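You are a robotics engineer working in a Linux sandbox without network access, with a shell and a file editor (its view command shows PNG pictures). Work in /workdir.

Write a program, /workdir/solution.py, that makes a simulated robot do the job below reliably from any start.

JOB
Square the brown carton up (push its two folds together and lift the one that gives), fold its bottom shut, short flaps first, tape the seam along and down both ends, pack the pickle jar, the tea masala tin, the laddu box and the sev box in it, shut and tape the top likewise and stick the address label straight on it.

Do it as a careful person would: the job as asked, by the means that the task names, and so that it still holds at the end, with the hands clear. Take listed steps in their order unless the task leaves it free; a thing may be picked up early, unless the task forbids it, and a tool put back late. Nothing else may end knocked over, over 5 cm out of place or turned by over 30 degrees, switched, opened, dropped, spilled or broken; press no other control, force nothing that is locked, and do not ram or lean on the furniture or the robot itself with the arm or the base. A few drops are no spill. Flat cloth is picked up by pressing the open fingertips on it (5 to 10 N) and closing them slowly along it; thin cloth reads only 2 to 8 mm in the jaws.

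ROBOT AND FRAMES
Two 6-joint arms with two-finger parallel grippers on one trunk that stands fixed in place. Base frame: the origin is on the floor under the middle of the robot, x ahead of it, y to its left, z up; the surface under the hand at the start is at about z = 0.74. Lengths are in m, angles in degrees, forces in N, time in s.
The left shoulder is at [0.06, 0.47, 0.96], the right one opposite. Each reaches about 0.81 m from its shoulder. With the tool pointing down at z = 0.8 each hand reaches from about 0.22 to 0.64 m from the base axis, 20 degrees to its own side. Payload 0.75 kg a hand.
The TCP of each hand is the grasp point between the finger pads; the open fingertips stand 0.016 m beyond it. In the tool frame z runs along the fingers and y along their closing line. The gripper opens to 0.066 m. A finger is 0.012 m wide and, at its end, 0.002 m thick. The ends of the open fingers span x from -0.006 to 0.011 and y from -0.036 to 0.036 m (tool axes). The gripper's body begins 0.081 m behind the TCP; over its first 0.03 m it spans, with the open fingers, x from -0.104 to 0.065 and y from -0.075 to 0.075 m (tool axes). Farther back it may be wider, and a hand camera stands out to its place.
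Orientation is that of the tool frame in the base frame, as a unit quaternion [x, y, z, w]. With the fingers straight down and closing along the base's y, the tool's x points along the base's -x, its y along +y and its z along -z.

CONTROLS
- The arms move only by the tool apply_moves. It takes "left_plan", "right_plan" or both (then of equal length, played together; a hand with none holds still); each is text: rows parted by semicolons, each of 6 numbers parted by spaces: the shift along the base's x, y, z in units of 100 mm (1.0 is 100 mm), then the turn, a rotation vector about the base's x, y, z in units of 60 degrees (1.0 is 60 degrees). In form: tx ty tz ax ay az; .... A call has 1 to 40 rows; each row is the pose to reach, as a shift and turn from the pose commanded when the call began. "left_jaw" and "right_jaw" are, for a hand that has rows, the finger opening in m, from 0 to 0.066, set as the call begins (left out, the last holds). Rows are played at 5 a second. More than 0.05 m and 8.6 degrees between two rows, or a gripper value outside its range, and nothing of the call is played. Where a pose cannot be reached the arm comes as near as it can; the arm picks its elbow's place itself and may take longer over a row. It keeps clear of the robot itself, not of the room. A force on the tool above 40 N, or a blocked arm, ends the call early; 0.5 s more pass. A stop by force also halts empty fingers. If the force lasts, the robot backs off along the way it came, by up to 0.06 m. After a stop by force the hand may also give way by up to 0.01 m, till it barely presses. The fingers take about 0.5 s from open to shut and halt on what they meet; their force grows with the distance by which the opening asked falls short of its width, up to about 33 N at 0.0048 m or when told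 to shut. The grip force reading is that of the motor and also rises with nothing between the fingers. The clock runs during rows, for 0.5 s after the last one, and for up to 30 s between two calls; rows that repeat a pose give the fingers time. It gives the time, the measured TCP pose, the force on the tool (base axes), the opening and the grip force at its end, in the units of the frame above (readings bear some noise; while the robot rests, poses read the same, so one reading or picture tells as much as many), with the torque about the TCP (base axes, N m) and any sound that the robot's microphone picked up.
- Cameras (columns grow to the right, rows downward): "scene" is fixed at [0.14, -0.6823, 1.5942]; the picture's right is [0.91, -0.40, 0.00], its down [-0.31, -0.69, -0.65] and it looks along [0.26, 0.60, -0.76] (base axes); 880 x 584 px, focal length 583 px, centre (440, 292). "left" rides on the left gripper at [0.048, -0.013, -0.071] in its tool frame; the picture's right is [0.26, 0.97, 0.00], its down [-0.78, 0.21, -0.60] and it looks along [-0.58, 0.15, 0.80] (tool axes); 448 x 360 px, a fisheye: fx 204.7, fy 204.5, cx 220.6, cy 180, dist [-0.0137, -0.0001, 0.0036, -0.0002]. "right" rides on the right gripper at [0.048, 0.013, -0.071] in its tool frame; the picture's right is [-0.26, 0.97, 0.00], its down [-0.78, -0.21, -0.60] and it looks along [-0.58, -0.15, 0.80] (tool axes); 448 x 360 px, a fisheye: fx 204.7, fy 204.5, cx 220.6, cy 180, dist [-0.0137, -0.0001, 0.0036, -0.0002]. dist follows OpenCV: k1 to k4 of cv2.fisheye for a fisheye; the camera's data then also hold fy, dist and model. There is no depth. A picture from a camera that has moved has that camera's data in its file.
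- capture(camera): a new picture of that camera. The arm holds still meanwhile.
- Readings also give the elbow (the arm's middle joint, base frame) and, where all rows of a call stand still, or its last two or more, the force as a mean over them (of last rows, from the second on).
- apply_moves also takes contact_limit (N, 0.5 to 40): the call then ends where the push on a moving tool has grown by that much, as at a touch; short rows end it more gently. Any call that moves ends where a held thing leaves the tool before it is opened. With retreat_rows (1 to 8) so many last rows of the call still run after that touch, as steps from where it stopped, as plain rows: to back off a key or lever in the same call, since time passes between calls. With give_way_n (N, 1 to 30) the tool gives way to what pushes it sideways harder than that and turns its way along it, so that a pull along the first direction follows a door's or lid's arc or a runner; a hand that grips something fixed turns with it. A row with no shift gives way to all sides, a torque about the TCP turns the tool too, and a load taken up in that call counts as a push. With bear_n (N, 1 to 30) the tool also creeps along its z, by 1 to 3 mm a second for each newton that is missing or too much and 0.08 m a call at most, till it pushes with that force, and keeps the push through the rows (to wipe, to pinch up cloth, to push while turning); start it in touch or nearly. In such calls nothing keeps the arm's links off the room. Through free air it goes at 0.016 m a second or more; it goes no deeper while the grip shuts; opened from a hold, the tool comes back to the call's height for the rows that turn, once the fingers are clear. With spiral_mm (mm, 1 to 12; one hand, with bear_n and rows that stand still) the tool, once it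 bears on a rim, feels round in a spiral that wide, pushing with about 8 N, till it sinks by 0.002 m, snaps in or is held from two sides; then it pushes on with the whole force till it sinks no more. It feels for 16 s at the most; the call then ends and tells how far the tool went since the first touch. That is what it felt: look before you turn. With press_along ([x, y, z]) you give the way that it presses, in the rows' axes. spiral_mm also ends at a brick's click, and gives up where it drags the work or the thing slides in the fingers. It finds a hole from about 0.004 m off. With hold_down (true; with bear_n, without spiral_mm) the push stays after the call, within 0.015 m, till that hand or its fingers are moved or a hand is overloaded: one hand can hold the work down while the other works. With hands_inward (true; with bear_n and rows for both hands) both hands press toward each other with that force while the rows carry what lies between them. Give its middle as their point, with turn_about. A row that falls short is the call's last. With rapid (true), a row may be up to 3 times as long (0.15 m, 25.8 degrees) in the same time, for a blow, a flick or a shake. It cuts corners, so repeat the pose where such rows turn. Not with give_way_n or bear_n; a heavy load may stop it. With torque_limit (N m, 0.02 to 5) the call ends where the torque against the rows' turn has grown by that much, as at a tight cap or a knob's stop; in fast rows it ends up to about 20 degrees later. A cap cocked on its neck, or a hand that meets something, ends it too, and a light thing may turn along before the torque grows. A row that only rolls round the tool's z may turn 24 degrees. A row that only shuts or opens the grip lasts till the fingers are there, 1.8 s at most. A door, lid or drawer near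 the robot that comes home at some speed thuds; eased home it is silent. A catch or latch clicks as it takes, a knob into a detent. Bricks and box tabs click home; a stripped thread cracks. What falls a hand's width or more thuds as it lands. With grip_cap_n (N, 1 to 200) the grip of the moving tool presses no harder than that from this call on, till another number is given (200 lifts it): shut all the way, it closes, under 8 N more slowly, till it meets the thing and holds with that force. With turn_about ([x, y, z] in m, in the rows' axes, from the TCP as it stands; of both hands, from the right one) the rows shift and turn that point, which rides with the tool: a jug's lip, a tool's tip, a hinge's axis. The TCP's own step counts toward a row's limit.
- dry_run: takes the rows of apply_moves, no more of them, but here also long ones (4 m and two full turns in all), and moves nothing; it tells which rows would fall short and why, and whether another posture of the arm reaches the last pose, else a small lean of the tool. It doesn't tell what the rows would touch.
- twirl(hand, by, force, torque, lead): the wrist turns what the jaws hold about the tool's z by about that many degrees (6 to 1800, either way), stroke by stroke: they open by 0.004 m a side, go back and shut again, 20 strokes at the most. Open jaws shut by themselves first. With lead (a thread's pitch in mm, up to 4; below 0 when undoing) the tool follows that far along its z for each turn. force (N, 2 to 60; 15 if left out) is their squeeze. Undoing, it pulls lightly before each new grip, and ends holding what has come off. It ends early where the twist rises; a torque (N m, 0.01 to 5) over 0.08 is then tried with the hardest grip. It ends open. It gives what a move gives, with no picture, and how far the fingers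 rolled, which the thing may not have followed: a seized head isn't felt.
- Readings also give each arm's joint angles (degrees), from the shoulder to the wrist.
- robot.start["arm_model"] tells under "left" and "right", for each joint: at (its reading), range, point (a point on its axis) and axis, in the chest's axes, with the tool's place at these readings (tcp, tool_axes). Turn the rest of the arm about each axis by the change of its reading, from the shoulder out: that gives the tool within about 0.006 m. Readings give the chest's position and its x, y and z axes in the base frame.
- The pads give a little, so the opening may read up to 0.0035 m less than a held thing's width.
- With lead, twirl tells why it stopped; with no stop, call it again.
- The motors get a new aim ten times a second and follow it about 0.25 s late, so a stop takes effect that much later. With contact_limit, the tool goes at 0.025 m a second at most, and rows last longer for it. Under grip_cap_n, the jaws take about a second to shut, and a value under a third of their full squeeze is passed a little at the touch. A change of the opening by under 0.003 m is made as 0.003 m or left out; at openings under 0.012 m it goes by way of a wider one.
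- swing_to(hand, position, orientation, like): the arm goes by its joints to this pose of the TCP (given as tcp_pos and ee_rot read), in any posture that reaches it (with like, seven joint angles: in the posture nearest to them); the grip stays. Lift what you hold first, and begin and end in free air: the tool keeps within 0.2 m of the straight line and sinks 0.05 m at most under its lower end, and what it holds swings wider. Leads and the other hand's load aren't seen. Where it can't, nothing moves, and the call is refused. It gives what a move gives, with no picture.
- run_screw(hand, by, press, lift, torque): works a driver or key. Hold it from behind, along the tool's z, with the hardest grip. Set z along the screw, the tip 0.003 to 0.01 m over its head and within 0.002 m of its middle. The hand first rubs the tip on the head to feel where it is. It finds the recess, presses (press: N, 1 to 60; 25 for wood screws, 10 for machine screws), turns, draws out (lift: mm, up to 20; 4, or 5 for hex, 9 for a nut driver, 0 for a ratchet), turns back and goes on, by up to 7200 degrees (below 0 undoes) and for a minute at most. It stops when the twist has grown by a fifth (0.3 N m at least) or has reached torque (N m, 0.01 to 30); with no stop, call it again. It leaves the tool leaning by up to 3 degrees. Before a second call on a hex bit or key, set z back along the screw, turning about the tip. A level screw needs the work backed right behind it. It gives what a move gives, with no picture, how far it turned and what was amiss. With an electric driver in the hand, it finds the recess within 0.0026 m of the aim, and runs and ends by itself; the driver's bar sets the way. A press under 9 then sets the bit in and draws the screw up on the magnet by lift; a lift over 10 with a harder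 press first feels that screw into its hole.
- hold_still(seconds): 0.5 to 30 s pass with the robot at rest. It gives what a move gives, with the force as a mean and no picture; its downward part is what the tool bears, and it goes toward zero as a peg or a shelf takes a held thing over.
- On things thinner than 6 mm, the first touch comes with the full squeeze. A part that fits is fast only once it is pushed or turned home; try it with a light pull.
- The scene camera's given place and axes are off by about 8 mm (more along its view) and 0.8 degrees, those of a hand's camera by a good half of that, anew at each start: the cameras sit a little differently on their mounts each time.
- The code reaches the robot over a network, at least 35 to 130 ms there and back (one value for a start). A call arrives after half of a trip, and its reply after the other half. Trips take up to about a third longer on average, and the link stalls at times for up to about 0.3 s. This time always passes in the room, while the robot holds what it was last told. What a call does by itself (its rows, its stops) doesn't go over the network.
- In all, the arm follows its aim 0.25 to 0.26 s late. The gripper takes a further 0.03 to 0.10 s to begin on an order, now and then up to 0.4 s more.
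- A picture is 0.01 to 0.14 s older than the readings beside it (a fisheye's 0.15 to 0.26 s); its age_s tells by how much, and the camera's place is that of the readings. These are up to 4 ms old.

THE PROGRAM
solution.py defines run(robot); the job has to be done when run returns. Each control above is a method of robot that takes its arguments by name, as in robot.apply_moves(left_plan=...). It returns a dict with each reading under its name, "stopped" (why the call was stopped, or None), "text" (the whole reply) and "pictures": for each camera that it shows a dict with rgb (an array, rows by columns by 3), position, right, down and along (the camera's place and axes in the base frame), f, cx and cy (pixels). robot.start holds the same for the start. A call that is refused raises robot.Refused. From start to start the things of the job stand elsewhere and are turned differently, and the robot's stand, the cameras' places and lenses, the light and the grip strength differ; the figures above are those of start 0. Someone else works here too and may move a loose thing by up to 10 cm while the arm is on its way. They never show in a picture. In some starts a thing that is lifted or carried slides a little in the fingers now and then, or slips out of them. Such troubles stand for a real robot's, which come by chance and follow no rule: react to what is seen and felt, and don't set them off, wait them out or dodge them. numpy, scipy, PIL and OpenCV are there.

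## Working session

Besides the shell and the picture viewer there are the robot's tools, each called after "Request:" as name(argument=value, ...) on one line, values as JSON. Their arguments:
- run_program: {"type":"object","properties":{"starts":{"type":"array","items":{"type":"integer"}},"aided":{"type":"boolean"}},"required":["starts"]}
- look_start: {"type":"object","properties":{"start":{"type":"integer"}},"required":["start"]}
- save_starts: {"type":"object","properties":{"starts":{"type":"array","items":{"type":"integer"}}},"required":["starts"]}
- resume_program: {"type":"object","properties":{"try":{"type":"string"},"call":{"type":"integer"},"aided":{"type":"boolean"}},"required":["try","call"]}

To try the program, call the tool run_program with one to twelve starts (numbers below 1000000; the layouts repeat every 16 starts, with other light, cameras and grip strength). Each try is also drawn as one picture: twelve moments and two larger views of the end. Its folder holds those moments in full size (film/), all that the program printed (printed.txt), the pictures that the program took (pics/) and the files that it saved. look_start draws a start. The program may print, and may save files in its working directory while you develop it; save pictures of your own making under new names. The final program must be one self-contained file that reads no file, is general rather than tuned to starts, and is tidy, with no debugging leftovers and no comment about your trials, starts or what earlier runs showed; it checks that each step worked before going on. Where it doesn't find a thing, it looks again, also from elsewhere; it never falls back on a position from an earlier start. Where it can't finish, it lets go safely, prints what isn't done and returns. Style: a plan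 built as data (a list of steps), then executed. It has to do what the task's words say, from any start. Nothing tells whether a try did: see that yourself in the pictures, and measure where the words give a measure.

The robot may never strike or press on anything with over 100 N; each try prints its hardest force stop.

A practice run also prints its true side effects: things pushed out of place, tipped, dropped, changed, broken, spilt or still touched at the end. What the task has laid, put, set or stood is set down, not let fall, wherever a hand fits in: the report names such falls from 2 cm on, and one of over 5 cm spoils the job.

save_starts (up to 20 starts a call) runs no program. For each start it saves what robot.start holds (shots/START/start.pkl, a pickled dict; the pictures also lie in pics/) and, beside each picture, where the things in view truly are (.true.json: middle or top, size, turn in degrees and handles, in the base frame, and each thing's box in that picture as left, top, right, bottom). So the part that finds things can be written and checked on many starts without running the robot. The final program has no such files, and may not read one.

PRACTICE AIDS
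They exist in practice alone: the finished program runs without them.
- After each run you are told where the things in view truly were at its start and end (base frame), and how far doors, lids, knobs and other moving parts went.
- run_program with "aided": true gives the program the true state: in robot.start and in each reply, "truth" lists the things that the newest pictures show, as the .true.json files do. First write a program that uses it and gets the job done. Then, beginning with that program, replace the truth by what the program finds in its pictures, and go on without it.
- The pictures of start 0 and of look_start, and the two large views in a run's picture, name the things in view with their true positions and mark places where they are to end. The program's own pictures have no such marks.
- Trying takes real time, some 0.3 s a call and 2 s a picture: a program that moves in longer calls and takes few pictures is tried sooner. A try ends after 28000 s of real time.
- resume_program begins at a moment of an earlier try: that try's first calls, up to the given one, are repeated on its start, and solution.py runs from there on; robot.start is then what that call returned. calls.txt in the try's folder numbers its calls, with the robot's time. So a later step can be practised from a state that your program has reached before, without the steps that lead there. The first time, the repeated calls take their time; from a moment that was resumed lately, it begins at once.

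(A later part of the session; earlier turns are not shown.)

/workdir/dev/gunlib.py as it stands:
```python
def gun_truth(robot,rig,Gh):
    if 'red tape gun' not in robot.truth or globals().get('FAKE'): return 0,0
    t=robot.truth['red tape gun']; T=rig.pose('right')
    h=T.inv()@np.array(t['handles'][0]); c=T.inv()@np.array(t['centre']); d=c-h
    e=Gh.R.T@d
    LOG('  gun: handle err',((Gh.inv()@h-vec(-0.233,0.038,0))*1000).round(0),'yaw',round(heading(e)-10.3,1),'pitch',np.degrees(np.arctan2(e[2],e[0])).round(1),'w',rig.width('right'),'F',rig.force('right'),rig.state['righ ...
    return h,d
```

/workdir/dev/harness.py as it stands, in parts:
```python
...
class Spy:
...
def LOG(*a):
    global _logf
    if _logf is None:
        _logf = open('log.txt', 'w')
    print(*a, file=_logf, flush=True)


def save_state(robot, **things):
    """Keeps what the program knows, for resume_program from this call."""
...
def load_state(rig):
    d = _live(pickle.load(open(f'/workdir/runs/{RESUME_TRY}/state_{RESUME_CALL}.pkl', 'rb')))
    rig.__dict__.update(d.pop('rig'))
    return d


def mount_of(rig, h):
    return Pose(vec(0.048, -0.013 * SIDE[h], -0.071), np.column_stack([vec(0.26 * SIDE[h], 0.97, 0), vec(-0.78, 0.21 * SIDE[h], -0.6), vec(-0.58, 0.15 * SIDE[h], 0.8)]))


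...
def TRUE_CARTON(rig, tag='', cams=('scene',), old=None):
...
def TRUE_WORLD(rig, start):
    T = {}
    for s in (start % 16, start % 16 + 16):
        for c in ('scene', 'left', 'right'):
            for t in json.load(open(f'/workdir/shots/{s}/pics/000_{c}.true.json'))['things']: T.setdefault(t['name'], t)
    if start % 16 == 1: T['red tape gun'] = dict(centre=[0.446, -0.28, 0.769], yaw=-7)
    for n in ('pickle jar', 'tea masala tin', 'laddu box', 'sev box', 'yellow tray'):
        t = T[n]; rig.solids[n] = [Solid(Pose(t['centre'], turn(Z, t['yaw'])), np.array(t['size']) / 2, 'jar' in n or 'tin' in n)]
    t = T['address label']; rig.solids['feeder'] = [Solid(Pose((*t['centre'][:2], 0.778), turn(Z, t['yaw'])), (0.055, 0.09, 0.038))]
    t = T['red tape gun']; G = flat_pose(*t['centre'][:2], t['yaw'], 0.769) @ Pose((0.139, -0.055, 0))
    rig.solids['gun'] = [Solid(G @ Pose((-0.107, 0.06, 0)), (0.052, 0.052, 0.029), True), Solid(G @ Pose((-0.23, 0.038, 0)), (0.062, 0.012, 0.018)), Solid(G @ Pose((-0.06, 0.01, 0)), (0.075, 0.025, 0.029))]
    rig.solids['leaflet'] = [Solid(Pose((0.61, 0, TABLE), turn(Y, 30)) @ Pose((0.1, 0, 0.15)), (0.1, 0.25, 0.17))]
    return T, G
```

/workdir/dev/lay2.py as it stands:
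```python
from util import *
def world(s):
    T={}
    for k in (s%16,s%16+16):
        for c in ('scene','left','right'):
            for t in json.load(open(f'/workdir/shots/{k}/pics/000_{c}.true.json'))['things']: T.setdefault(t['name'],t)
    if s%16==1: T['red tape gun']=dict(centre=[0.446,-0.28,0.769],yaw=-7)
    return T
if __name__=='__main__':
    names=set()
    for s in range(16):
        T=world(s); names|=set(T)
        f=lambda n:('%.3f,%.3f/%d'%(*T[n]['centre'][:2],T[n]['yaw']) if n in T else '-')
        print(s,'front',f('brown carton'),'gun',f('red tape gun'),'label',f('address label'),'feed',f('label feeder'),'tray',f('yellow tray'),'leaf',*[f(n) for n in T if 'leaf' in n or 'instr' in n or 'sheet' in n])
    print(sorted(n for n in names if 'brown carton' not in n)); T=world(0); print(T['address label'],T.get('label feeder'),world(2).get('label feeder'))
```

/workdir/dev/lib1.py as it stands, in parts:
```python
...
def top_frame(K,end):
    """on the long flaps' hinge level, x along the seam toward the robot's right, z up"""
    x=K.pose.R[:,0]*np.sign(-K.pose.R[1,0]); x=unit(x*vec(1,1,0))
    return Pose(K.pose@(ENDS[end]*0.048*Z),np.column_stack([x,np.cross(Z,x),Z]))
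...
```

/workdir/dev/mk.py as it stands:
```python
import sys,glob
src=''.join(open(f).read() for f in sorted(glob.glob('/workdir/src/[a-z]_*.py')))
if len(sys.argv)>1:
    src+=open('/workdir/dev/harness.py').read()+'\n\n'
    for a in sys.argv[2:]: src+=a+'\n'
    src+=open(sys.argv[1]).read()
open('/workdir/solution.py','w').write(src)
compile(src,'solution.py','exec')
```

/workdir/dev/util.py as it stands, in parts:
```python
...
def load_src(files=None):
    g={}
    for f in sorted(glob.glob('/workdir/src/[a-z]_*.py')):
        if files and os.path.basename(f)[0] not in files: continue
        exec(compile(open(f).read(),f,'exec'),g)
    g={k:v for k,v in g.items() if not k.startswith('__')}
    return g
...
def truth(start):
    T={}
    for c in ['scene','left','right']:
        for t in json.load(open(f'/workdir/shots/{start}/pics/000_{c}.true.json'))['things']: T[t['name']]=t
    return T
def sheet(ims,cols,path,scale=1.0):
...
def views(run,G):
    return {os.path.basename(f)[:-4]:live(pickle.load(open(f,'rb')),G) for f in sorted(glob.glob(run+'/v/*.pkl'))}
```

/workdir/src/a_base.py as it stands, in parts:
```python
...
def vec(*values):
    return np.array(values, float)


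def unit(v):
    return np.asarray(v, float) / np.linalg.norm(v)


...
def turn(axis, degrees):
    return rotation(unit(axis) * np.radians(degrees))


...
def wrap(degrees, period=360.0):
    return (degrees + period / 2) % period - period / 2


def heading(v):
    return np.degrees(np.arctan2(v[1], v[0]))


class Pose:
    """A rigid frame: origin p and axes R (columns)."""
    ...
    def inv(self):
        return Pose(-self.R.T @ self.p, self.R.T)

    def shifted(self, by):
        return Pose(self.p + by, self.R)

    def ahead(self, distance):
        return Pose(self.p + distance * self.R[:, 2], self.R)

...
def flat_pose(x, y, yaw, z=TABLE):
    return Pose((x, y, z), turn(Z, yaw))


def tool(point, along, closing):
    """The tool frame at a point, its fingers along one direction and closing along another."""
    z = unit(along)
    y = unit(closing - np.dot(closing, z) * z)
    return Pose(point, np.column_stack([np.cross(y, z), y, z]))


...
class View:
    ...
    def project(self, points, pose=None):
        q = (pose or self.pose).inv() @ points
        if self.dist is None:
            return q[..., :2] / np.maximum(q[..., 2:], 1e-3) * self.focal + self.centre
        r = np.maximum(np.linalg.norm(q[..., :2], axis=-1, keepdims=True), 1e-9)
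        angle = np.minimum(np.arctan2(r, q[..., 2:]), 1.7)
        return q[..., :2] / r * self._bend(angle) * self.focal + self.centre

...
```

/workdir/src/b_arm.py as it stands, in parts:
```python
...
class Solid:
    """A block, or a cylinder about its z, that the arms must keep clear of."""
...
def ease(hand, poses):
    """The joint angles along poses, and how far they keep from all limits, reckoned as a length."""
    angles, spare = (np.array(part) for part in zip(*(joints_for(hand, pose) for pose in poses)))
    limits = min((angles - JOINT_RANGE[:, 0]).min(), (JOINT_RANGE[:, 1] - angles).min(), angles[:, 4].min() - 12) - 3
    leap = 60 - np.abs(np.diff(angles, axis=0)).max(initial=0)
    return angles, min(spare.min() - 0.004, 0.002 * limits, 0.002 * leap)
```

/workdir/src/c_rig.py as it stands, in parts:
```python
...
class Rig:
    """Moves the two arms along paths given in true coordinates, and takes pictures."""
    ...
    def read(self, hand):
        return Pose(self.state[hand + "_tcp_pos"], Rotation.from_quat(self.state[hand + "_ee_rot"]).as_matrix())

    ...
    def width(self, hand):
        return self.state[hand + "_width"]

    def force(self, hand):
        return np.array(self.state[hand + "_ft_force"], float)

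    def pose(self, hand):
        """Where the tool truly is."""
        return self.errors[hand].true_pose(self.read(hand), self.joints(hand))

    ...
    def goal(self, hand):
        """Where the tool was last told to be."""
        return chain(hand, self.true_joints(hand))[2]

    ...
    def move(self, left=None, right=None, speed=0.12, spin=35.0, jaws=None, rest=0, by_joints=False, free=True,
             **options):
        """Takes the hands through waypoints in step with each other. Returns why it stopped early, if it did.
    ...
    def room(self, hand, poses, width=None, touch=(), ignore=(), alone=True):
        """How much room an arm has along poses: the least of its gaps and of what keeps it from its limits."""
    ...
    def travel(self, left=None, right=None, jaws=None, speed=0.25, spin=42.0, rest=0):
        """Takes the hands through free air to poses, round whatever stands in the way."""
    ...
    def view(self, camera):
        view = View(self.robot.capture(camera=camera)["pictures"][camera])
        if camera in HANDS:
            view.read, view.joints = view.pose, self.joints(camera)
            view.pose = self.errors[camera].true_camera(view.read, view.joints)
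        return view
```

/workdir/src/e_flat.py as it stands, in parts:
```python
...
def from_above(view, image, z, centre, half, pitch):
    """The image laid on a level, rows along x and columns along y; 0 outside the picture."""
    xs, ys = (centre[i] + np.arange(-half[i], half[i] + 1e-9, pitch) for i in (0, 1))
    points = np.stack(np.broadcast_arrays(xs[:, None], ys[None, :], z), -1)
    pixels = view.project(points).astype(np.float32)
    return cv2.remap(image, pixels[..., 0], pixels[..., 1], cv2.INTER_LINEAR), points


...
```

```bash
cd /workdir; cat runs/052*/log.txt | cut -c1-150 | grep -v " mv"; cat dev/e_26.py; cd dev; python3 show.py -k right -c 3 -s 1.2
```

```text
look 0.03 315
look 0.029 285
look 0.026 300
look 0.028 270
look 0.029 300
look 0.03 300
[{'name': 'address label', 'centre': [0.382, -0.46, 0.815], 'size': [0.076, 0.114, 0.0], 'yaw': -82.0, 'tilt': 0, 'foot_top_z': [0.814, 0.816]}, {'nam
exec(open('/workdir/dev/lib1.py').read())
def peek(rig,hand,tgt,gaze,dist):
    best=[]
    for ro in range(0,360,15):
        M=mount_of(None,hand); g=unit(vec(*gaze)); cam=tool(vec(*tgt)-g*dist,g,turn(g,ro)@np.cross(g,vec(0.3,0.2,1))); cam=Pose(cam.p,cam.R@turn(X,-17))
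        T=cam@Pose(M.p,Rotation.from_matrix(M.R).as_matrix()).inv(); best.append((min(rig.room(hand,[T],0.066,alone=False),0.03)-1e-5*np.abs(ease(hand,[T])[0][0,[3,5]]).sum(),ro,T))
    s,ro,T=max(best,key=lambda b:b[0]); LOG('look',round(s,3),ro)
    if s>0.005: rig.travel(**{hand:T},jaws={hand:0.066},rest=2); return rig.view(hand)
def run(robot):
    robot=Spy(robot); rig=Rig(robot); S=load_state(rig); K=S['K']
    for tgt,gaze,dist in (((0.38,-0.46,0.815),(0,0,-1),0.17),((0.35,-0.46,0.8),(0.3,-0.8,-0.55),0.17),((0.35,-0.46,0.8),(0.6,-0.5,-0.5),0.16),((0.35,-0.46,0.8),(0.1,0.8,-0.5),0.17),((0.68,-0.08,0.83),(0.8,0.1,-0.55),0.17),((0.45,-0.285,0.77),(0,0,-1),0.22)):
        peek(rig,'right',tgt,gaze,dist)
    LOG([t for n,t in robot.truth.items() if 'label' in n or 'leaf' in n])
/workdir/runs/052_start1 6
```

View /workdir/tmp/a.png

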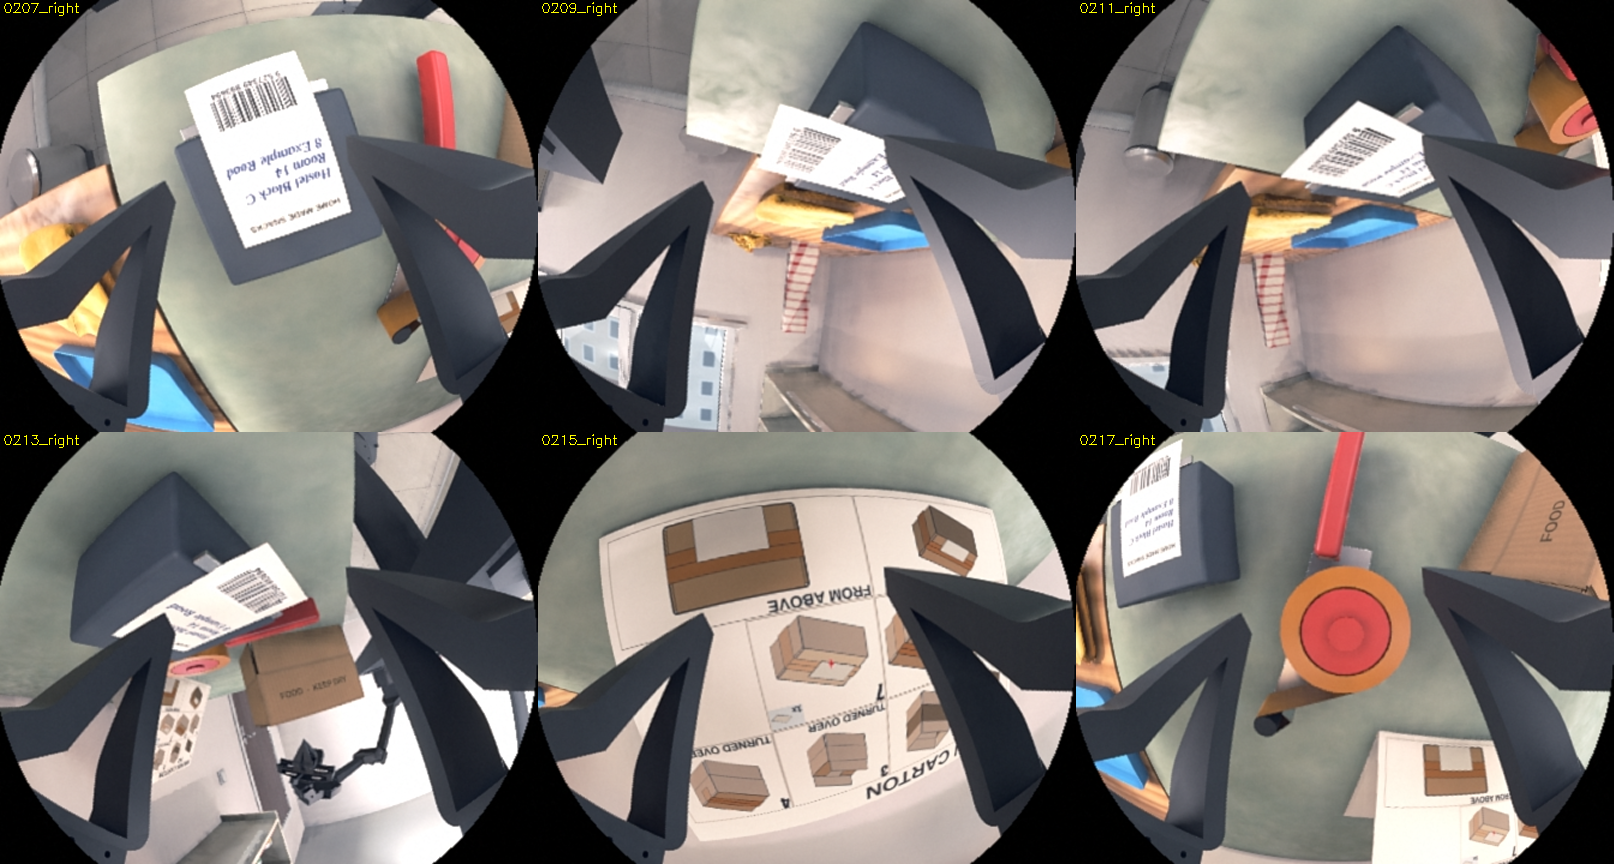

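```bash
cd /workdir; cat dev/util.py; cat dev/show.py | head -40; grep "name" runs/052*/log.txt | cut -c1-1500
```

```text
import sys,json,pickle,glob,os
sys.path.insert(0,'/workdir/src')
import numpy as np, cv2
from PIL import Image
np.set_printoptions(precision=4,suppress=True,linewidth=200)
def load_src(files=None):
    g={}
    for f in sorted(glob.glob('/workdir/src/[a-z]_*.py')):
        if files and os.path.basename(f)[0] not in files: continue
        exec(compile(open(f).read(),f,'exec'),g)
    g={k:v for k,v in g.items() if not k.startswith('__')}
    return g
def loadpic(path):
    d=json.load(open(path[:-4]+'.json')); d['rgb']=np.array(Image.open(path).convert('RGB')); return d
def truth(start):
    T={}
    for c in ['scene','left','right']:
        for t in json.load(open(f'/workdir/shots/{start}/pics/000_{c}.true.json'))['things']: T[t['name']]=t
    return T
def sheet(ims,cols,path,scale=1.0):
    ims=[np.array(Image.open(i).convert('RGB')) if isinstance(i,str) else i for i in ims]
    ims=[cv2.resize(i,None,fx=scale,fy=scale,interpolation=cv2.INTER_CUBIC if scale>1 else cv2.INTER_AREA) if scale!=1 else i for i in ims]
    h=max(i.shape[0] for i in ims); w=max(i.shape[1] for i in ims)
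    rows=(len(ims)+cols-1)//cols
    W=np.zeros((rows*h,cols*w,3),np.uint8)
    for k,i in enumerate(ims):
        if i.ndim==2: i=np.dstack([i]*3)
        W[k//cols*h:k//cols*h+i.shape[0],k%cols*w:k%cols*w+i.shape[1]]=i
    Image.fromarray(W).save(path)
def draw(view,segs,s=2,col=(0,255,0),im=None,pose=None):
    if im is None: im=cv2.resize(view.rgb,None,fx=s,fy=s,interpolation=cv2.INTER_CUBIC)
    for a,b in segs:
        P=np.linspace(a,b,12); q=(view.project(P,pose)+0.5)*s-0.5
        cv2.polylines(im,[np.round(np.clip(q,-1e4,1e4)*16).astype(np.int32)],False,col,1,cv2.LINE_AA,4)
    return im
def lastrun(k=1): return sorted(glob.glob('/workdir/runs/*'),key=lambda p:(int(os.path.basename(p).split('_')[0]),os.path.getmtime(p)))[-k]
def live(o,G):
    if isinstance(o,dict):
        d={k:live(v,G) for k,v in o.items() if k!='__cls__'}
        if '__cls__' in o:
            obj=object.__new__(G[o['__cls__']]); obj.__dict__.update(d); return obj
        return d
    if isinstance(o,(list,tuple)): return type(o)(live(v,G) for v in o)
    return o
def views(run,G):
    return {os.path.basename(f)[:-4]:live(pickle.load(open(f,'rb')),G) for f in sorted(glob.glob(run+'/v/*.pkl'))}
# usage: show.py [run] [first] [last] [cols] [scale] ; contact sheet of the program's pictures
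from util import *
import argparse
p=argparse.ArgumentParser(); p.add_argument('-r',default=None); p.add_argument('-a',type=int,default=0); p.add_argument('-b',type=int,default=99999)
p.add_argument('-c',type=int,default=4); p.add_argument('-s',type=float,default=1.0); p.add_argument('-k',default=''); p.add_argument('-crop',default=None); p.add_argument('-n',default=None); p.add_argument('-o',default='a')
a=p.parse_args()
run=lastrun() if a.r is None else sorted(glob.glob('/workdir/runs/'+a.r+'*'))[0]
ims=[]
for f in sorted(glob.glob(run+'/v/*.pkl')):
    name=os.path.basename(f)[:-4]; n=int(name[:4])
    if a.a<=n<=a.b and a.k in name and (a.n is None or n in map(int,a.n.split(','))):
        im=pickle.load(open(f,'rb'))['rgb']
        if 'scene' in name:
            if a.crop: x0,y0,x1,y1=map(int,a.crop.split(',')); im=im[y0:y1,x0:x1]
            k=min(448/im.shape[1],360/im.shape[0])*a.s
        else: k=a.s
        im=cv2.resize(im,None,fx=k,fy=k,interpolation=cv2.INTER_CUBIC if k>1 else cv2.INTER_AREA)
        cv2.putText(im,name,(3,12),0,0.45,(255,255,0),1); ims.append(im)
sheet(ims,a.c,f'/workdir/tmp/{a.o}.png'); print(run,len(ims))
[{'name': 'address label', 'centre': [0.382, -0.46, 0.815], 'size': [0.076, 0.114, 0.0], 'yaw': -82.0, 'tilt': 0, 'foot_top_z': [0.814, 0.816]}, {'name': 'label feeder', 'centre': [0.408, -0.457, 0.777], 'size': [0.12, 0.118, 0.075], 'yaw': -82.0, 'tilt': 0, 'foot_top_z': [0.74, 0.815]}, {'name': 'leaflet', 'centre': [0.766, -0.044, 0.873], 'size': [0.42, 0.193, 0.265], 'yaw': -101.0, 'tilt': 0, 'foot_top_z': [0.74, 1.005]}]
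```

```bash
cd /workdir/dev; cat > an_leaf.py <<'E'
from util import *
G=load_src(); globals().update(G)
V=views('/workdir/runs/052_start1',G)
v=V['0215_right']
# leaflet plane
for tilt in (36,):
    P=Pose((0.766,-0.044,0.873),turn(Z,-101)@turn(X,90-tilt))
    u,w=np.meshgrid(np.arange(-0.22,0.22,0.0004),-np.arange(-0.17,0.17,0.0004))
    px=v.project(P@np.stack([u,w,0*u],-1)).astype(np.float32)
    a=cv2.remap(v.rgb,px[...,0],px[...,1],cv2.INTER_CUBIC)
v=V['0207_right']
b,_=from_above(v,v.rgb,0.815,(0.39,-0.46),(0.1,0.1),0.0003)
sheet([a,b[::-1,::-1]],2,'/workdir/tmp/a.png',0.8)
E
python3 an_leaf.py
```

```text
(no output)
```

View /workdir/tmp/a.png

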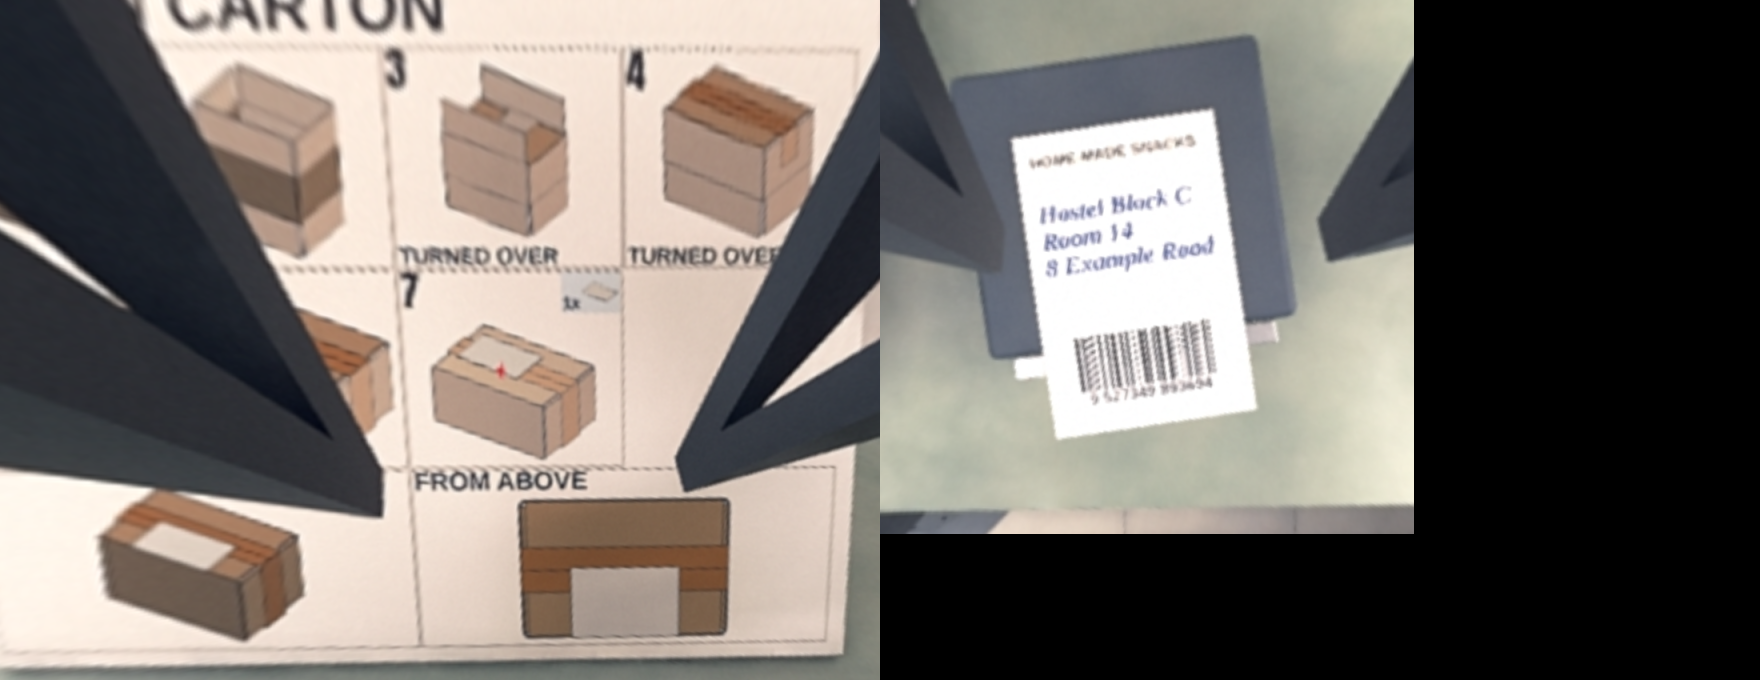

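```bash
cd /workdir
cat >> dev/lib1.py <<'E'
def peek(rig,hand,tgt,gaze,dist):
    best=[]
    for ro in range(0,360,15):
        M=mount_of(None,hand); g=unit(vec(*gaze)); cam=tool(vec(*tgt)-g*dist,g,turn(g,ro)@np.cross(g,vec(0.3,0.2,1))); cam=Pose(cam.p,cam.R@turn(X,-17))
        T=cam@Pose(M.p,Rotation.from_matrix(M.R).as_matrix()).inv(); best.append((min(rig.room(hand,[T],0.066,alone=False),0.03)-1e-5*np.abs(ease(hand,[T])[0][0,[3,5]]).sum(),ro,T))
    s,ro,T=max(best,key=lambda b:b[0]); LOG('look',round(s,3),ro)
    if s>0.005: rig.travel(**{hand:T},jaws={hand:0.066},rest=2); return rig.view(hand)
def label_grip(psi,phi,flip,deep=0.013):
    """in the label frame: origin mid of the free end, x along the label, z up"""
    R=turn(Y,phi)
    return tool(vec(deep,0,0),R@turn(Z,psi)@X,R@Z*flip).ahead(-0.016)
E
cat > dev/an_lab.py <<'E'
from util import *
import lay2
G=load_src(); globals().update(G)
exec(open('/workdir/dev/harness.py').read()); exec(open('/workdir/dev/lib1.py').read())
class R0: start=pickle.load(open('/workdir/shots/1/start.pkl','rb'))
for s in range(16):
    rig=Rig(R0); T,Gn=TRUE_WORLD(rig,s); t=T['address label']
    L=flat_pose(*t['centre'][:2],t['yaw']+90,0.815)@Pose((-0.057,0,0))
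    rig.solids['feeder']=[Solid(L@Pose((0.057+0.026,0,-0.038)),(0.059,0.06,0.0375))]
    out=[]
    for phi in (15,25,35,45):
        ok=[(psi,fl) for psi in range(-90,91,15) for fl in (1,-1) if rig.room('right',[L@label_grip(psi,phi,fl).shifted(-X*d) for d in (0.03,0)],0.03)>0.003]
        out.append(f'{phi}: '+' '.join(f'{p}{"+" if f>0 else "-"}' for p,f in ok))
    print(s,t['centre'][:2],t['yaw'],' | '.join(out))
E
cd dev; python3 an_lab.py 2>&1 | cut -c1-260
```

```text
0 [0.427, -0.499] -95.0 15: -60+ -45+ -45- 60+ 60- 75+ 75- | 25: -60+ -45+ -45- -30+ -30- -15+ -15- 15+ 15- 30+ 30- 45+ 45- 60+ 60- 75+ 75- | 35: -60+ -45+ -45- -30+ -30- -15+ -15- 15+ 15- 30+ 30- 45+ 45- 60+ 60- 75+ 75- | 45: -60+ -45+ -45- -30+ -30- -15+ -15
1 [0.382, -0.46] -82.0 15: 60+ 75+ 75- | 25: 30+ 30- 45+ 45- 60+ 60- 75+ 75- | 35: -75+ 30+ 30- 45+ 45- 60+ 60- 75+ 75- | 45: -75+ -60+ -60- 0+ 0- 15+ 15- 30+ 30- 45+ 45- 60+ 60- 75+ 75-
2 [0.44, -0.348] -90.0 15: -60+ -45+ -45- 45+ 45- 60+ 60- 75+ 75- | 25: -75+ -60+ -45+ -45- -30+ -30- -15+ -15- 0+ 0- 30+ 30- 45+ 45- 60+ 60- 75+ 75- | 35: -75+ -60+ -45+ -45- -30+ -30- -15+ -15- 0+ 0- 30+ 30- 45+ 45- 60+ 60- 75+ 75- | 45: -75+ -60+ -45+ -45- 
Traceback (most recent call last):
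  File "/workdir/dev/an_lab.py", line 7, in <module>
    rig=Rig(R0); T,Gn=TRUE_WORLD(rig,s); t=T['address label']
                      ~~~~~~~~~~^^^^^^^
  File "<string>", line 182, in TRUE_WORLD
KeyError: 'red tape gun'
```

```bash
cd /workdir/dev; cat lay2.py | head -40
```

```text
from util import *
def world(s):
    T={}
    for k in (s%16,s%16+16):
        for c in ('scene','left','right'):
            for t in json.load(open(f'/workdir/shots/{k}/pics/000_{c}.true.json'))['things']: T.setdefault(t['name'],t)
    if s%16==1: T['red tape gun']=dict(centre=[0.446,-0.28,0.769],yaw=-7)
    return T
if __name__=='__main__':
    names=set()
    for s in range(16):
        T=world(s); names|=set(T)
        f=lambda n:('%.3f,%.3f/%d'%(*T[n]['centre'][:2],T[n]['yaw']) if n in T else '-')
        print(s,'front',f('brown carton'),'gun',f('red tape gun'),'label',f('address label'),'feed',f('label feeder'),'tray',f('yellow tray'),'leaf',*[f(n) for n in T if 'leaf' in n or 'instr' in n or 'sheet' in n])
    print(sorted(n for n in names if 'brown carton' not in n)); T=world(0); print(T['address label'],T.get('label feeder'),world(2).get('label feeder'))
```

```bash
cd /workdir/dev; python3 lay2.py | head -16 | cut -c1-170
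python3 - <<'E'
import re
s=open('harness.py').read()
s=s.replace("""    for n in ('pickle jar', 'tea masala tin', 'laddu box', 'sev box', 'yellow tray'):
        t = T[n];""","""    if 'red tape gun' not in T: T['red tape gun'] = dict(centre=[0.46, T['address label']['centre'][1] + 0.17, 0.769], yaw=-2)
    if 'address label' not in T: T['address label'] = dict(centre=[0.39, T['red tape gun']['centre'][1] - 0.17, 0.815], yaw=-95)
    for n in ('pickle jar', 'tea masala tin', 'laddu box', 'sev box', 'yellow tray'):
        if n not in T: continue
        t = T[n];""")
open('harness.py','w').write(s)
E
sed -i 's/for phi in (15,25,35,45)/for phi in (20,30,40)/; s/range(-90,91,15)/(-75,-60,-45,-30,0,30,45,60,75)/' an_lab.py; python3 an_lab.py 2>&1 | cut -c1-260
```

```text
0 front - gun 0.488,-0.327/1 label 0.427,-0.499/-95 feed - tray 0.510,0.334/-79 leaf
1 front 0.427,0.050/-91 gun 0.446,-0.280/-7 label 0.382,-0.460/-82 feed - tray 0.505,0.395/-62 leaf
2 front 0.393,0.153/-62 gun 0.444,-0.177/-6 label 0.440,-0.348/-90 feed - tray 0.420,0.439/102 leaf
3 front 0.425,-0.010/-90 gun - label 0.393,-0.495/-90 feed - tray 0.441,0.268/45 leaf
4 front 0.367,0.077/-79 gun - label 0.387,-0.401/-85 feed - tray 0.408,0.423/-172 leaf
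5 front 0.406,0.037/-87 gun 0.447,-0.283/-6 label 0.383,-0.459/-84 feed - tray 0.505,0.294/160 leaf
6 front 0.459,0.052/-99 gun 0.498,-0.280/-3 label 0.452,-0.460/-85 feed - tray - leaf
7 front 0.426,0.040/-96 gun 0.426,-0.295/3 label 0.412,-0.458/-86 feed - tray 0.419,0.372/166 leaf
8 front 0.424,0.090/-90 gun - label 0.393,-0.395/-90 feed - tray 0.438,0.399/132 leaf
9 front 0.376,0.048/-65 gun - label 0.332,-0.454/-100 feed - tray 0.461,0.354/115 leaf
10 front 0.390,-0.073/-72 gun - label 0.412,-0.550/-108 feed - tray 0.467,0.276/-105 leaf
11 front 0.462,-0.070/-82 gun - label 0.421,-0.551/-90 feed - tray 0.406,0.290/30 leaf
12 front 0.432,0.126/-83 gun 0.447,-0.187/0 label 0.380,-0.349/-88 feed - tray 0.495,0.399/-19 leaf
13 front 0.370,-0.014/-75 gun 0.417,-0.345/-4 label 0.402,-0.495/-94 feed - tray 0.460,0.303/-160 leaf 0.696,-0.137/-92
14 front 0.452,0.076/-104 gun - label 0.374,-0.402/-93 feed - tray 0.462,0.357/154 leaf
15 front 0.414,-0.007/-90 gun 0.437,-0.324/1 label 0.390,-0.503/-88 feed - tray 0.441,0.322/116 leaf
0 [0.427, -0.499] -95.0 20: -60+ -45+ -45- 60+ 60- 75+ 75- | 30: -60+ -45+ -45- -30+ -30- 30+ 30- 45+ 45- 60+ 60- 75+ 75- | 40: -60+ -45+ -45- -30+ -30- 30+ 30- 45+ 45- 60+ 60- 75+ 75-
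1 [0.382, -0.46] -82.0 20: 60+ 75+ 75- | 30: -75+ 30+ 30- 45+ 45- 60+ 60- 75+ 75- | 40: -75+ -60+ 30+ 30- 45+ 45- 60+ 60- 75+ 75-
2 [0.44, -0.348] -90.0 20: -75+ -60+ -45+ -45- 0+ 0- 45+ 45- 60+ 60- 75+ 75- | 30: -75+ -60+ -45+ -45- -30+ -30- 0+ 0- 30+ 30- 45+ 45- 60+ 60- 75+ 75- | 40: -75+ -60+ -45+ -45- -30+ -30- 0+ 0- 30+ 30- 45+ 45- 60+ 60- 75+ 75-
3 [0.393, -0.495] -90.0 20: -75+ 75+ 75- | 30: -75+ -60+ -45+ -45- -30+ -30- 30+ 30- 45+ 45- 60+ 60- 75+ 75- | 40: -75+ -60+ -45+ -45- -30+ -30- 0+ 0- 30+ 30- 45+ 45- 60+ 60- 75+ 75-
4 [0.387, -0.401] -85.0 20: 60+ 75+ 75- | 30: -75+ -45+ -45- 30+ 30- 45+ 45- 60+ 60- 75+ 75- | 40: -75+ -60+ -45+ -45- 30+ 30- 45+ 45- 60+ 60- 75+ 75-
5 [0.383, -0.459] -84.0 20: 60+ 75+ 75- | 30: -75+ -45+ -45- 45+ 45- 60+ 60- 75+ 75- | 40: -75+ -60+ -45+ -45- 30+ 30- 45+ 45- 60+ 60- 75+ 75-
6 [0.452, -0.46] -85.0 20: -75+ -60+ -45+ -45- -30+ -30- 30+ 30- 45+ 45- 60+ 60- 75+ 75- | 30: -75+ -60+ -45+ -45- -30+ -30- 30+ 30- 45+ 45- 60+ 60- 75+ 75- | 40: -75+ -60+ -45+ -45- -30+ -30- 0+ 0- 30+ 30- 45+ 45- 60+ 60- 75+ 75-
7 [0.412, -0.458] -86.0 20: -75+ -60+ 60+ 60- 75+ 75- | 30: -75+ -60+ -45+ -45- -30+ -30- 30+ 30- 45+ 45- 60+ 60- 75+ 75- | 40: -75+ -60+ -45+ -45- -30+ -30- 30+ 30- 45+ 45- 60+ 60- 75+ 75-
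8 [0.393, -0.395] -90.0 20: -75+ 75+ 75- | 30: -75+ -60+ -45+ -45- -30+ -30- 30+ 30- 45+ 45- 60+ 60- 75+ 75- | 40: -75+ -60+ -45+ -45- -30+ -30- 0+ 0- 30+ 30- 45+ 45- 60+ 60- 75+ 75-
9 [0.332, -0.454] -100.0 20:  | 30: -75+ | 40: -75+
10 [0.412, -0.55] -108.0 20: -30+ -30- 0- 75+ | 30: -45+ -45- -30+ -30- 0+ 0- 30+ 30- 45+ 45- 75+ 75- | 40: -45+ -45- -30+ -30- 0+ 0- 30+ 30- 45+ 45- 60+ 60- 75+ 75-
11 [0.421, -0.551] -90.0 20: -75+ -60+ 0+ 0- 60+ 60- 75+ 75- | 30: -75+ -60+ -45+ -45- -30+ -30- 0+ 0- 30+ 30- 45+ 45- 60+ 60- 75+ 75- | 40: -75+ -60+ -45+ -45- -30+ -30- 0+ 0- 30+ 30- 45+ 45- 60+ 60- 75+ 75-
12 [0.38, -0.349] -88.0 20: 75+ | 30: -75+ -45+ -45- 45+ 45- 60+ 60- 75+ 75- | 40: -75+ -60+ -45+ -45- 45+ 45- 60+ 60- 75+ 75-
13 [0.402, -0.495] -94.0 20: 75+ 75- | 30: -45+ -45- -30+ -30- 30+ 30- 45+ 45- 60+ 60- 75+ 75- | 40: -60+ -45+ -45- -30+ -30- 30+ 30- 45+ 45- 60+ 60- 75+ 75-
14 [0.374, -0.402] -93.0 20: 75+ | 30: -75+ -60+ -45+ -45- 75+ 75- | 40: -75+ -60+ -45+ -45- 60+ 60- 75+ 75-
15 [0.39, -0.503] -88.0 20: -75+ 60+ 75+ 75- | 30: -75+ -60+ -45+ -45- 30+ 30- 45+ 45- 60+ 60- 75+ 75- | 40: -75+ -60+ -45+ -45- -30+ -30- 30+ 30- 45+ 45- 60+ 60- 75+ 75-
```

```bash
cd /workdir; cat > dev/e_27.py <<'E'
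exec(open('/workdir/dev/lib1.py').read())
def TL(rig,tag,cams=('scene',)):
    for c in cams: rig.view(c)
    t=rig.robot.truth.get('address label',{}); LOG('  LABEL',tag,[rig.robot.n],{k:v for k,v in t.items() if k!='name'},'w',rig.width('right'),'tcp',rig.pose('right').p.round(3))
def run(robot):
    robot=Spy(robot); rig=Rig(robot); S=load_state(rig); K=S['K']
    L=flat_pose(0.382,-0.46,8,0.815)@Pose((-0.057,0,0))
    rig.solids['feeder']=[Solid(L@Pose((0.057+0.026,0,-0.038)),(0.059,0.06,0.0375))]
    g=label_grip(65,30,1); T=L@g
    rig.solids['label']=[Solid(L@Pose((0.057,0,0)),(0.057,0.038,0.001))]
    rig.travel(right=T.shifted(-L.R[:,0]*0.035),jaws={'right':0.03},rest=2); rig.view('right')
    del rig.solids['label']
    rig.move(right=T.shifted(-L.R[:,0]*0.017),speed=0.05,rest=1); rig.move(right=T,speed=0.04,rest=1); TL(rig,'at',('right','scene'))
    rig.move(jaws={'right':0},rest=4,free=False); TL(rig,'shut',('right',))
    d=unit(-L.R[:,0]+Z*0.6)
    for k in (0.02,0.05,0.1):
        rig.move(right=T.shifted(d*k),speed=0.04,rest=1); TL(rig,k,('right',)) if k<0.1 else None
        if k==0.05: T=T.shifted(0.05*(unit(Z+0.2*X)-d))
    rig.move(right=rig.goal('right').shifted(Z*0.06),speed=0.06,rest=2)
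    TL(rig,'up',('right','scene'))
    save_state(robot,rig=rig,K=K,g=g)
E
python3 dev/mk.py dev/e_27.py 'RESUME_CALL=205' "RESUME_TRY='047_start1'" && python3 dev/fake.py; tail -5 tmp/fake/log.txt | cut -c1-200
```

```text
fake ok, sim s 20
  LABEL 0.05 [218] {'centre': [0.382, -0.46, 0.815], 'size': [0.076, 0.114, 0.0], 'yaw': -82.0, 'tilt': 0, 'foot_top_z': [0.814, 0.816]} w 0.0 tcp [ 0.292 -0.487  0.844]
   mv 219 ('r', [2, 1, 0, 0, 0, 0], [-2, 0, -3])
   mv 220 ('r', [2, -2, 1, -1, -1, 0], [-2, 0, -3])
  LABEL up [222] {'centre': [0.382, -0.46, 0.815], 'size': [0.076, 0.114, 0.0], 'yaw': -82.0, 'tilt': 0, 'foot_top_z': [0.814, 0.816]} w 0.0 tcp [ 0.306 -0.488  0.954]
== state saved at call 222  t 383.2
```

Request:
resume_program(try="047_start1", call=205, aided=true)

```text
start 1: the program ran to its end; ended at 386 s after 17 calls; force stops 0; side effects: parcel label is still touched; picture: runs/053_start1/film.png
truly, at the start (base frame, m): brown carton middle [0.427, 0.05, 0.742], turned -91.0 degrees; pickle jar middle [0.53, 0.464, 0.78], turned -54.0 degrees; brown carton inside top [0.384, 0.051, 0.813], turned -91.0 degrees; tea masala tin middle [0.576, 0.379, 0.779], turned -68.0 degrees; laddu box middle [0.44, 0.415, 0.764], turned -59.0 degrees; sev box middle [0.486, 0.33, 0.766], turned -59.0 degrees; address label middle [0.382, -0.46, 0.815], turned -82.0 degrees; brown carton back bottom flap middle [0.34, -0.088, 0.751], turned to 0.0 degrees (shut 90.0, open 0.0); brown carton front bottom flap middle [0.343, 0.052, 0.742], turned to 0.0 degrees (shut 90.0, open 0.0); brown carton back wall middle [0.424, -0.09, 0.751], turned to 178.0 degrees (shut 90.0, open 0.0); brown carton left bottom flap middle [0.347, 0.087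, 0.748], turned to 0.0 degrees (shut 90.0, open 0.0); brown carton left wall middle [0.427, 0.085, 0.748], turned to 2.0 degrees (shut 90.0, open 0.0); brown carton back top flap middle [0.508, -0.091, 0.751], turned to 0.0 degrees (shut 90.0, open 0.0); brown carton front top flap middle [0.51, 0.049, 0.742], turned to 0.0 degrees (shut 90.0, open 0.0); brown carton left top flap middle [0.507, 0.084, 0.748], turned to 0.0 degrees (shut 90.0, open 0.0); yellow tray middle [0.505, 0.395, 0.746], turned -62.0 degrees
truly, at the end (base frame, m): brown carton middle [0.35, -0.113, 0.859], turned -29.0 degrees; pickle jar middle [0.53, 0.464, 0.78], turned -54.0 degrees; brown carton inside top [0.384, -0.05, 0.901], turned -29.0 degrees; tea masala tin middle [0.576, 0.379, 0.779], turned -68.0 degrees; laddu box middle [0.44, 0.415, 0.764], turned -59.0 degrees; sev box middle [0.486, 0.33, 0.766], turned -59.0 degrees; address label middle [0.344, -0.468, 0.915], turned -82.0 degrees; brown carton back bottom flap middle [0.402, -0.019, 0.907], turned to 90.0 degrees (shut 90.0, open 0.0); brown carton right bottom flap middle [0.447, -0.085, 0.903], turned to 89.7 degrees (shut 90.0, open 0.0); brown carton front bottom flap middle [0.367, -0.082, 0.907], turned to 89.5 degrees (shut 90.0, open 0.0); brown carton back wall middle [0.419, 0.013, 0.859], turned to 90.2 degrees (shut 90.0, open 0.0); brown carton left bottom flap middle [0.322, -0.016, 0.903], turned to 89.7 degrees (shut 90.0, open 0.0); brown carton right wall middle [0.478, -0.102, 0.859], turned to 89.8 degrees (shut 90.0, open 0.0); brown carton left wall middle [0.291, 0.001, 0.859], turned to 89.8 degrees (shut 90.0, open 0.0); brown carton back top flap middle [0.419, 0.012, 0.775], turned to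 1.0 degrees (shut 90.0, open 0.0); label feeder middle [0.408, -0.457, 0.777], turned -82.0 degrees
truly, parts that move: brown carton back bottom flap turns from 90 (shut) to 0 (open) degrees: 0 at the start, 0 to 90 on the way, 90 at the end; brown carton front bottom flap turns from 90 (shut) to 0 (open) degrees: 0 at the start, 0 to 89.5 on the way, 89.5 at the end; brown carton back wall turns from 90 (shut) to 0 (open) degrees: 178 at the start, 90.2 to 178 on the way, 90.2 at the end; brown carton left bottom flap turns from 90 (shut) to 0 (open) degrees: 0 at the start, 0 to 89.7 on the way, 89.7 at the end; brown carton left wall turns from 90 (shut) to 0 (open) degrees: 2 at the start, 2 to 89.8 on the way, 89.8 at the end; brown carton back top flap turns from 90 (shut) to 0 (open) degrees: 0 at the start, 0 to 1 on the way, 1 at the end; brown carton front top flap turns from 90 (shut) to 0 (open) degrees: 0 at the start, 0 to 0 on the way, 0 at the end; brown carton left top flap turns from 90 (shut) to 0 (open) degrees: 0 at the start, 0 to 0 on the way, 0 at the end
```

```bash
cd /workdir; cat $(ls -d runs/*|tail -1)/log.txt | cut -c1-220 | grep -v " mv"; cd dev; python3 show.py -c 4 -s 1.0 -crop 450,100,880,450
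```

```text
  LABEL at [212] {'centre': [0.382, -0.46, 0.815], 'size': [0.076, 0.114, 0.0], 'yaw': -82.0, 'tilt': 0, 'foot_top_z': [0.814, 0.816]} w 0.0298 tcp [ 0.334 -0.48   0.818]
  LABEL shut [214] {'centre': [0.382, -0.46, 0.816], 'size': [0.076, 0.114, 0.0], 'yaw': -82.0, 'tilt': 0, 'foot_top_z': [0.815, 0.817]} w 0.0039 tcp [ 0.334 -0.48   0.82 ]
  LABEL 0.02 [216] {'centre': [0.368, -0.463, 0.825], 'size': [0.076, 0.114, 0.0], 'yaw': -82.0, 'tilt': 17, 'foot_top_z': [0.815, 0.835]} w 0.0003 tcp [ 0.318 -0.483  0.831]
  LABEL 0.05 [218] {'centre': [0.341, -0.467, 0.827], 'size': [0.076, 0.114, 0.0], 'yaw': -81.0, 'tilt': 8, 'foot_top_z': [0.815, 0.84]} w 0.0 tcp [ 0.291 -0.488  0.843]
  LABEL up [222] {'centre': [0.344, -0.468, 0.915], 'size': [0.076, 0.114, 0.0], 'yaw': -82.0, 'tilt': 43, 'foot_top_z': [0.878, 0.951]} w 0.0 tcp [ 0.305 -0.488  0.955]
== state saved at call 222  t 385.4
/workdir/runs/053_start1 8
```

View /workdir/tmp/a.png

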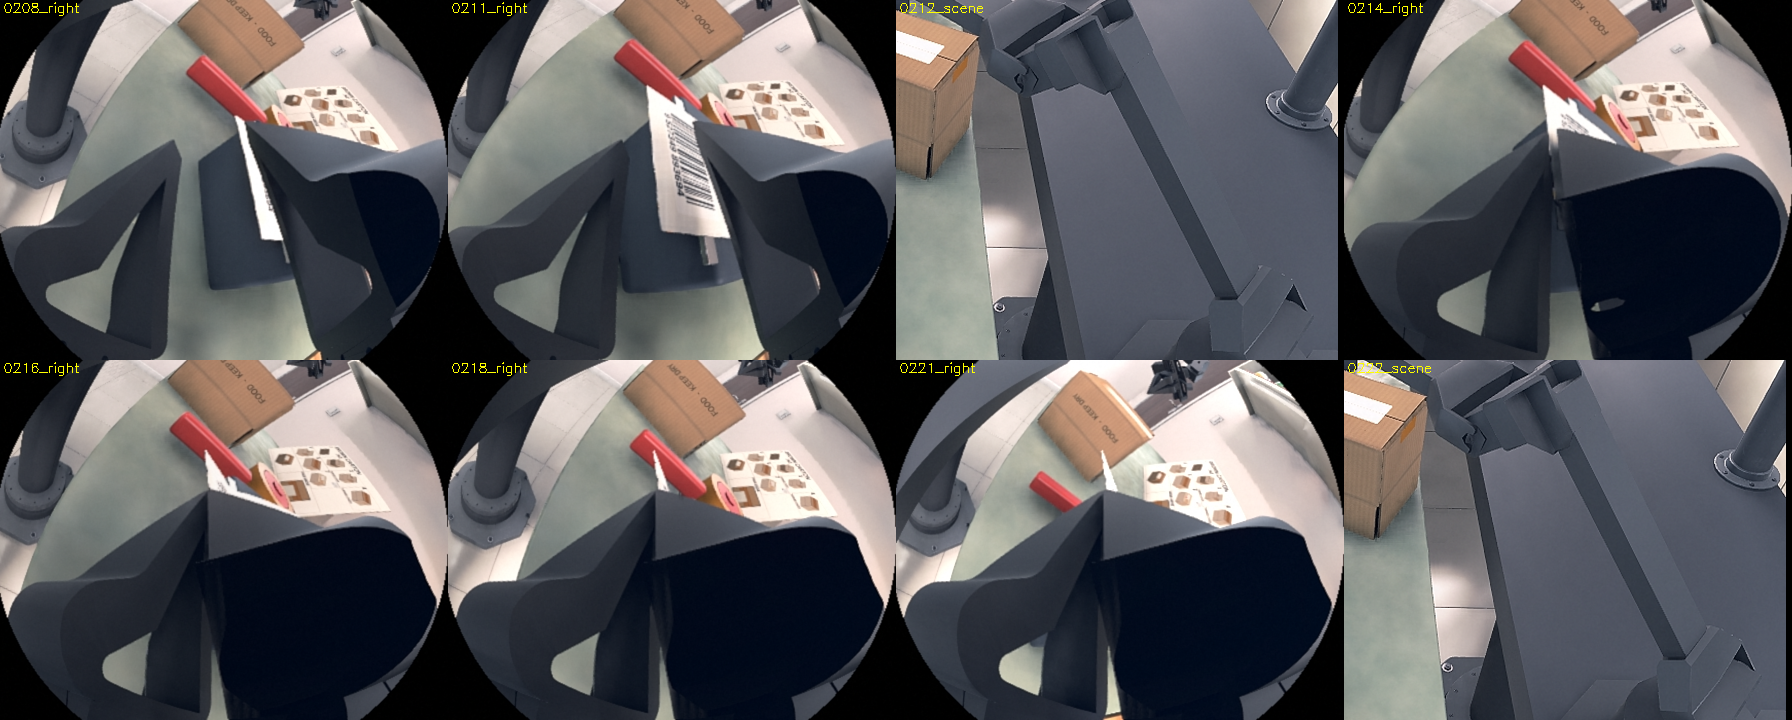

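```bash
cd /workdir; cat > dev/e_28.py <<'E'
exec(open('/workdir/dev/lib1.py').read())
def TL(rig,tag,F,cams=('left',)):
    for c in cams: rig.view(c)
    t=rig.robot.truth.get('address label',{})
    if t: LOG('  LABEL',tag,[rig.robot.n],((F.inv()@vec(*t['centre']))*1000).round(0),'yaw',round(wrap(t['yaw']+90-heading(F.R[:,0]),180),1),t['tilt'],t['foot_top_z'],'w',rig.width('right'),'tip',((F.inv()@rig.pose('right').ahead(0.016).p)*1000).round(0),rig.force('right').round(0))
def run(robot):
    robot=Spy(robot); rig=Rig(robot); S=load_state(rig); K=S['K']; g=S['g']
    K=TRUE_CARTON(rig,'K',old=K); F=top_frame(K,'bottom').shifted(Z*0.002)
    L=F@Pose((-0.057,-0.02,0))
    def at(h): return (L@g).shifted(Z*h+L.R[:,0]*(0.1-np.sqrt(0.1**2-h**2)))
    rig.load['right']=np.array([(*(g.inv()@(turn(Y,43)@vec(x,y,0))),0.02) for x in (0.04,0.095) for y in (-0.02,0.02)])
    LOG([round(rig.room('right',[at(h)],0,ignore=['carton']),3) for h in (0.07,0.03,0.005)])
    rig.travel(right=at(0.07).shifted(Z*0.03),rest=2); rig.load['right']=np.zeros((0,4))
    peek(rig,'left',F@vec(0,-0.02,0.03),F.R@vec(0.15,-0.8,-0.5),0.17); TL(rig,'above',F)
    for hs in ((0.07,0.06),(0.05,0.04,0.03),(0.02,0.01,0.006)):
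        rig.move(right=[at(h) for h in hs],speed=0.04,rest=1); TL(rig,hs[-1],F)
    save_state(robot,rig=rig,K=K,g=g,F=F,L=L)
    rig.move(jaws={'right':0.006},rest=4,free=False); TL(rig,'open',F)
    for d in (0.01,0.025,0.05):
        rig.move(right=at(0.006).shifted(-L.R[:,0]*d),speed=0.03,rest=1); TL(rig,d,F)
    rig.move(right=rig.goal('right').shifted(Z*0.05),rest=2); TL(rig,'end',F)
E
python3 dev/mk.py dev/e_28.py 'RESUME_CALL=222' "RESUME_TRY='053_start1'" && python3 dev/fake.py; grep -v " mv" tmp/fake/log.txt | cut -c1-200 | head
```

```text
fake ok, sim s 32
  K K [223] [ 0.384 -0.05   0.859] x -28.7 -0.0 zup 180.0 th 89.8 bottom:90,90,90,90 top:2?,1,0?,0?
[np.float64(0.052), np.float64(0.061), np.float64(0.055)]
look 0.029 285
  LABEL above [228] [ 165. -386.    6.] yaw 36.7 43 [0.878, 0.951] w 0.0 tip [-15. -22.  86.] [ 0.  0. -2.]
  LABEL 0.06 [230] [ 165. -386.    6.] yaw 36.7 43 [0.878, 0.951] w 0.0 tip [-27. -20.  60.] [ 0.  0. -2.]
  LABEL 0.03 [232] [ 165. -386.    6.] yaw 36.7 43 [0.878, 0.951] w 0.0 tip [-40. -20.  31.] [ 0.  0. -2.]
  LABEL 0.006 [234] [ 165. -386.    6.] yaw 36.7 43 [0.878, 0.951] w 0.0 tip [-44. -20.   7.] [ 0.  0. -2.]
== state saved at call 234  t 410.0
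  LABEL open [236] [ 165. -386.    6.] yaw 36.7 43 [0.878, 0.951] w 0.006 tip [-44. -20.   7.] [ 0.  0. -2.]
  LABEL 0.01 [238] [ 165. -386.    6.] yaw 36.7 43 [0.878, 0.951] w 0.006 tip [-53. -15.  11.] [ 0.  0. -2.]
```

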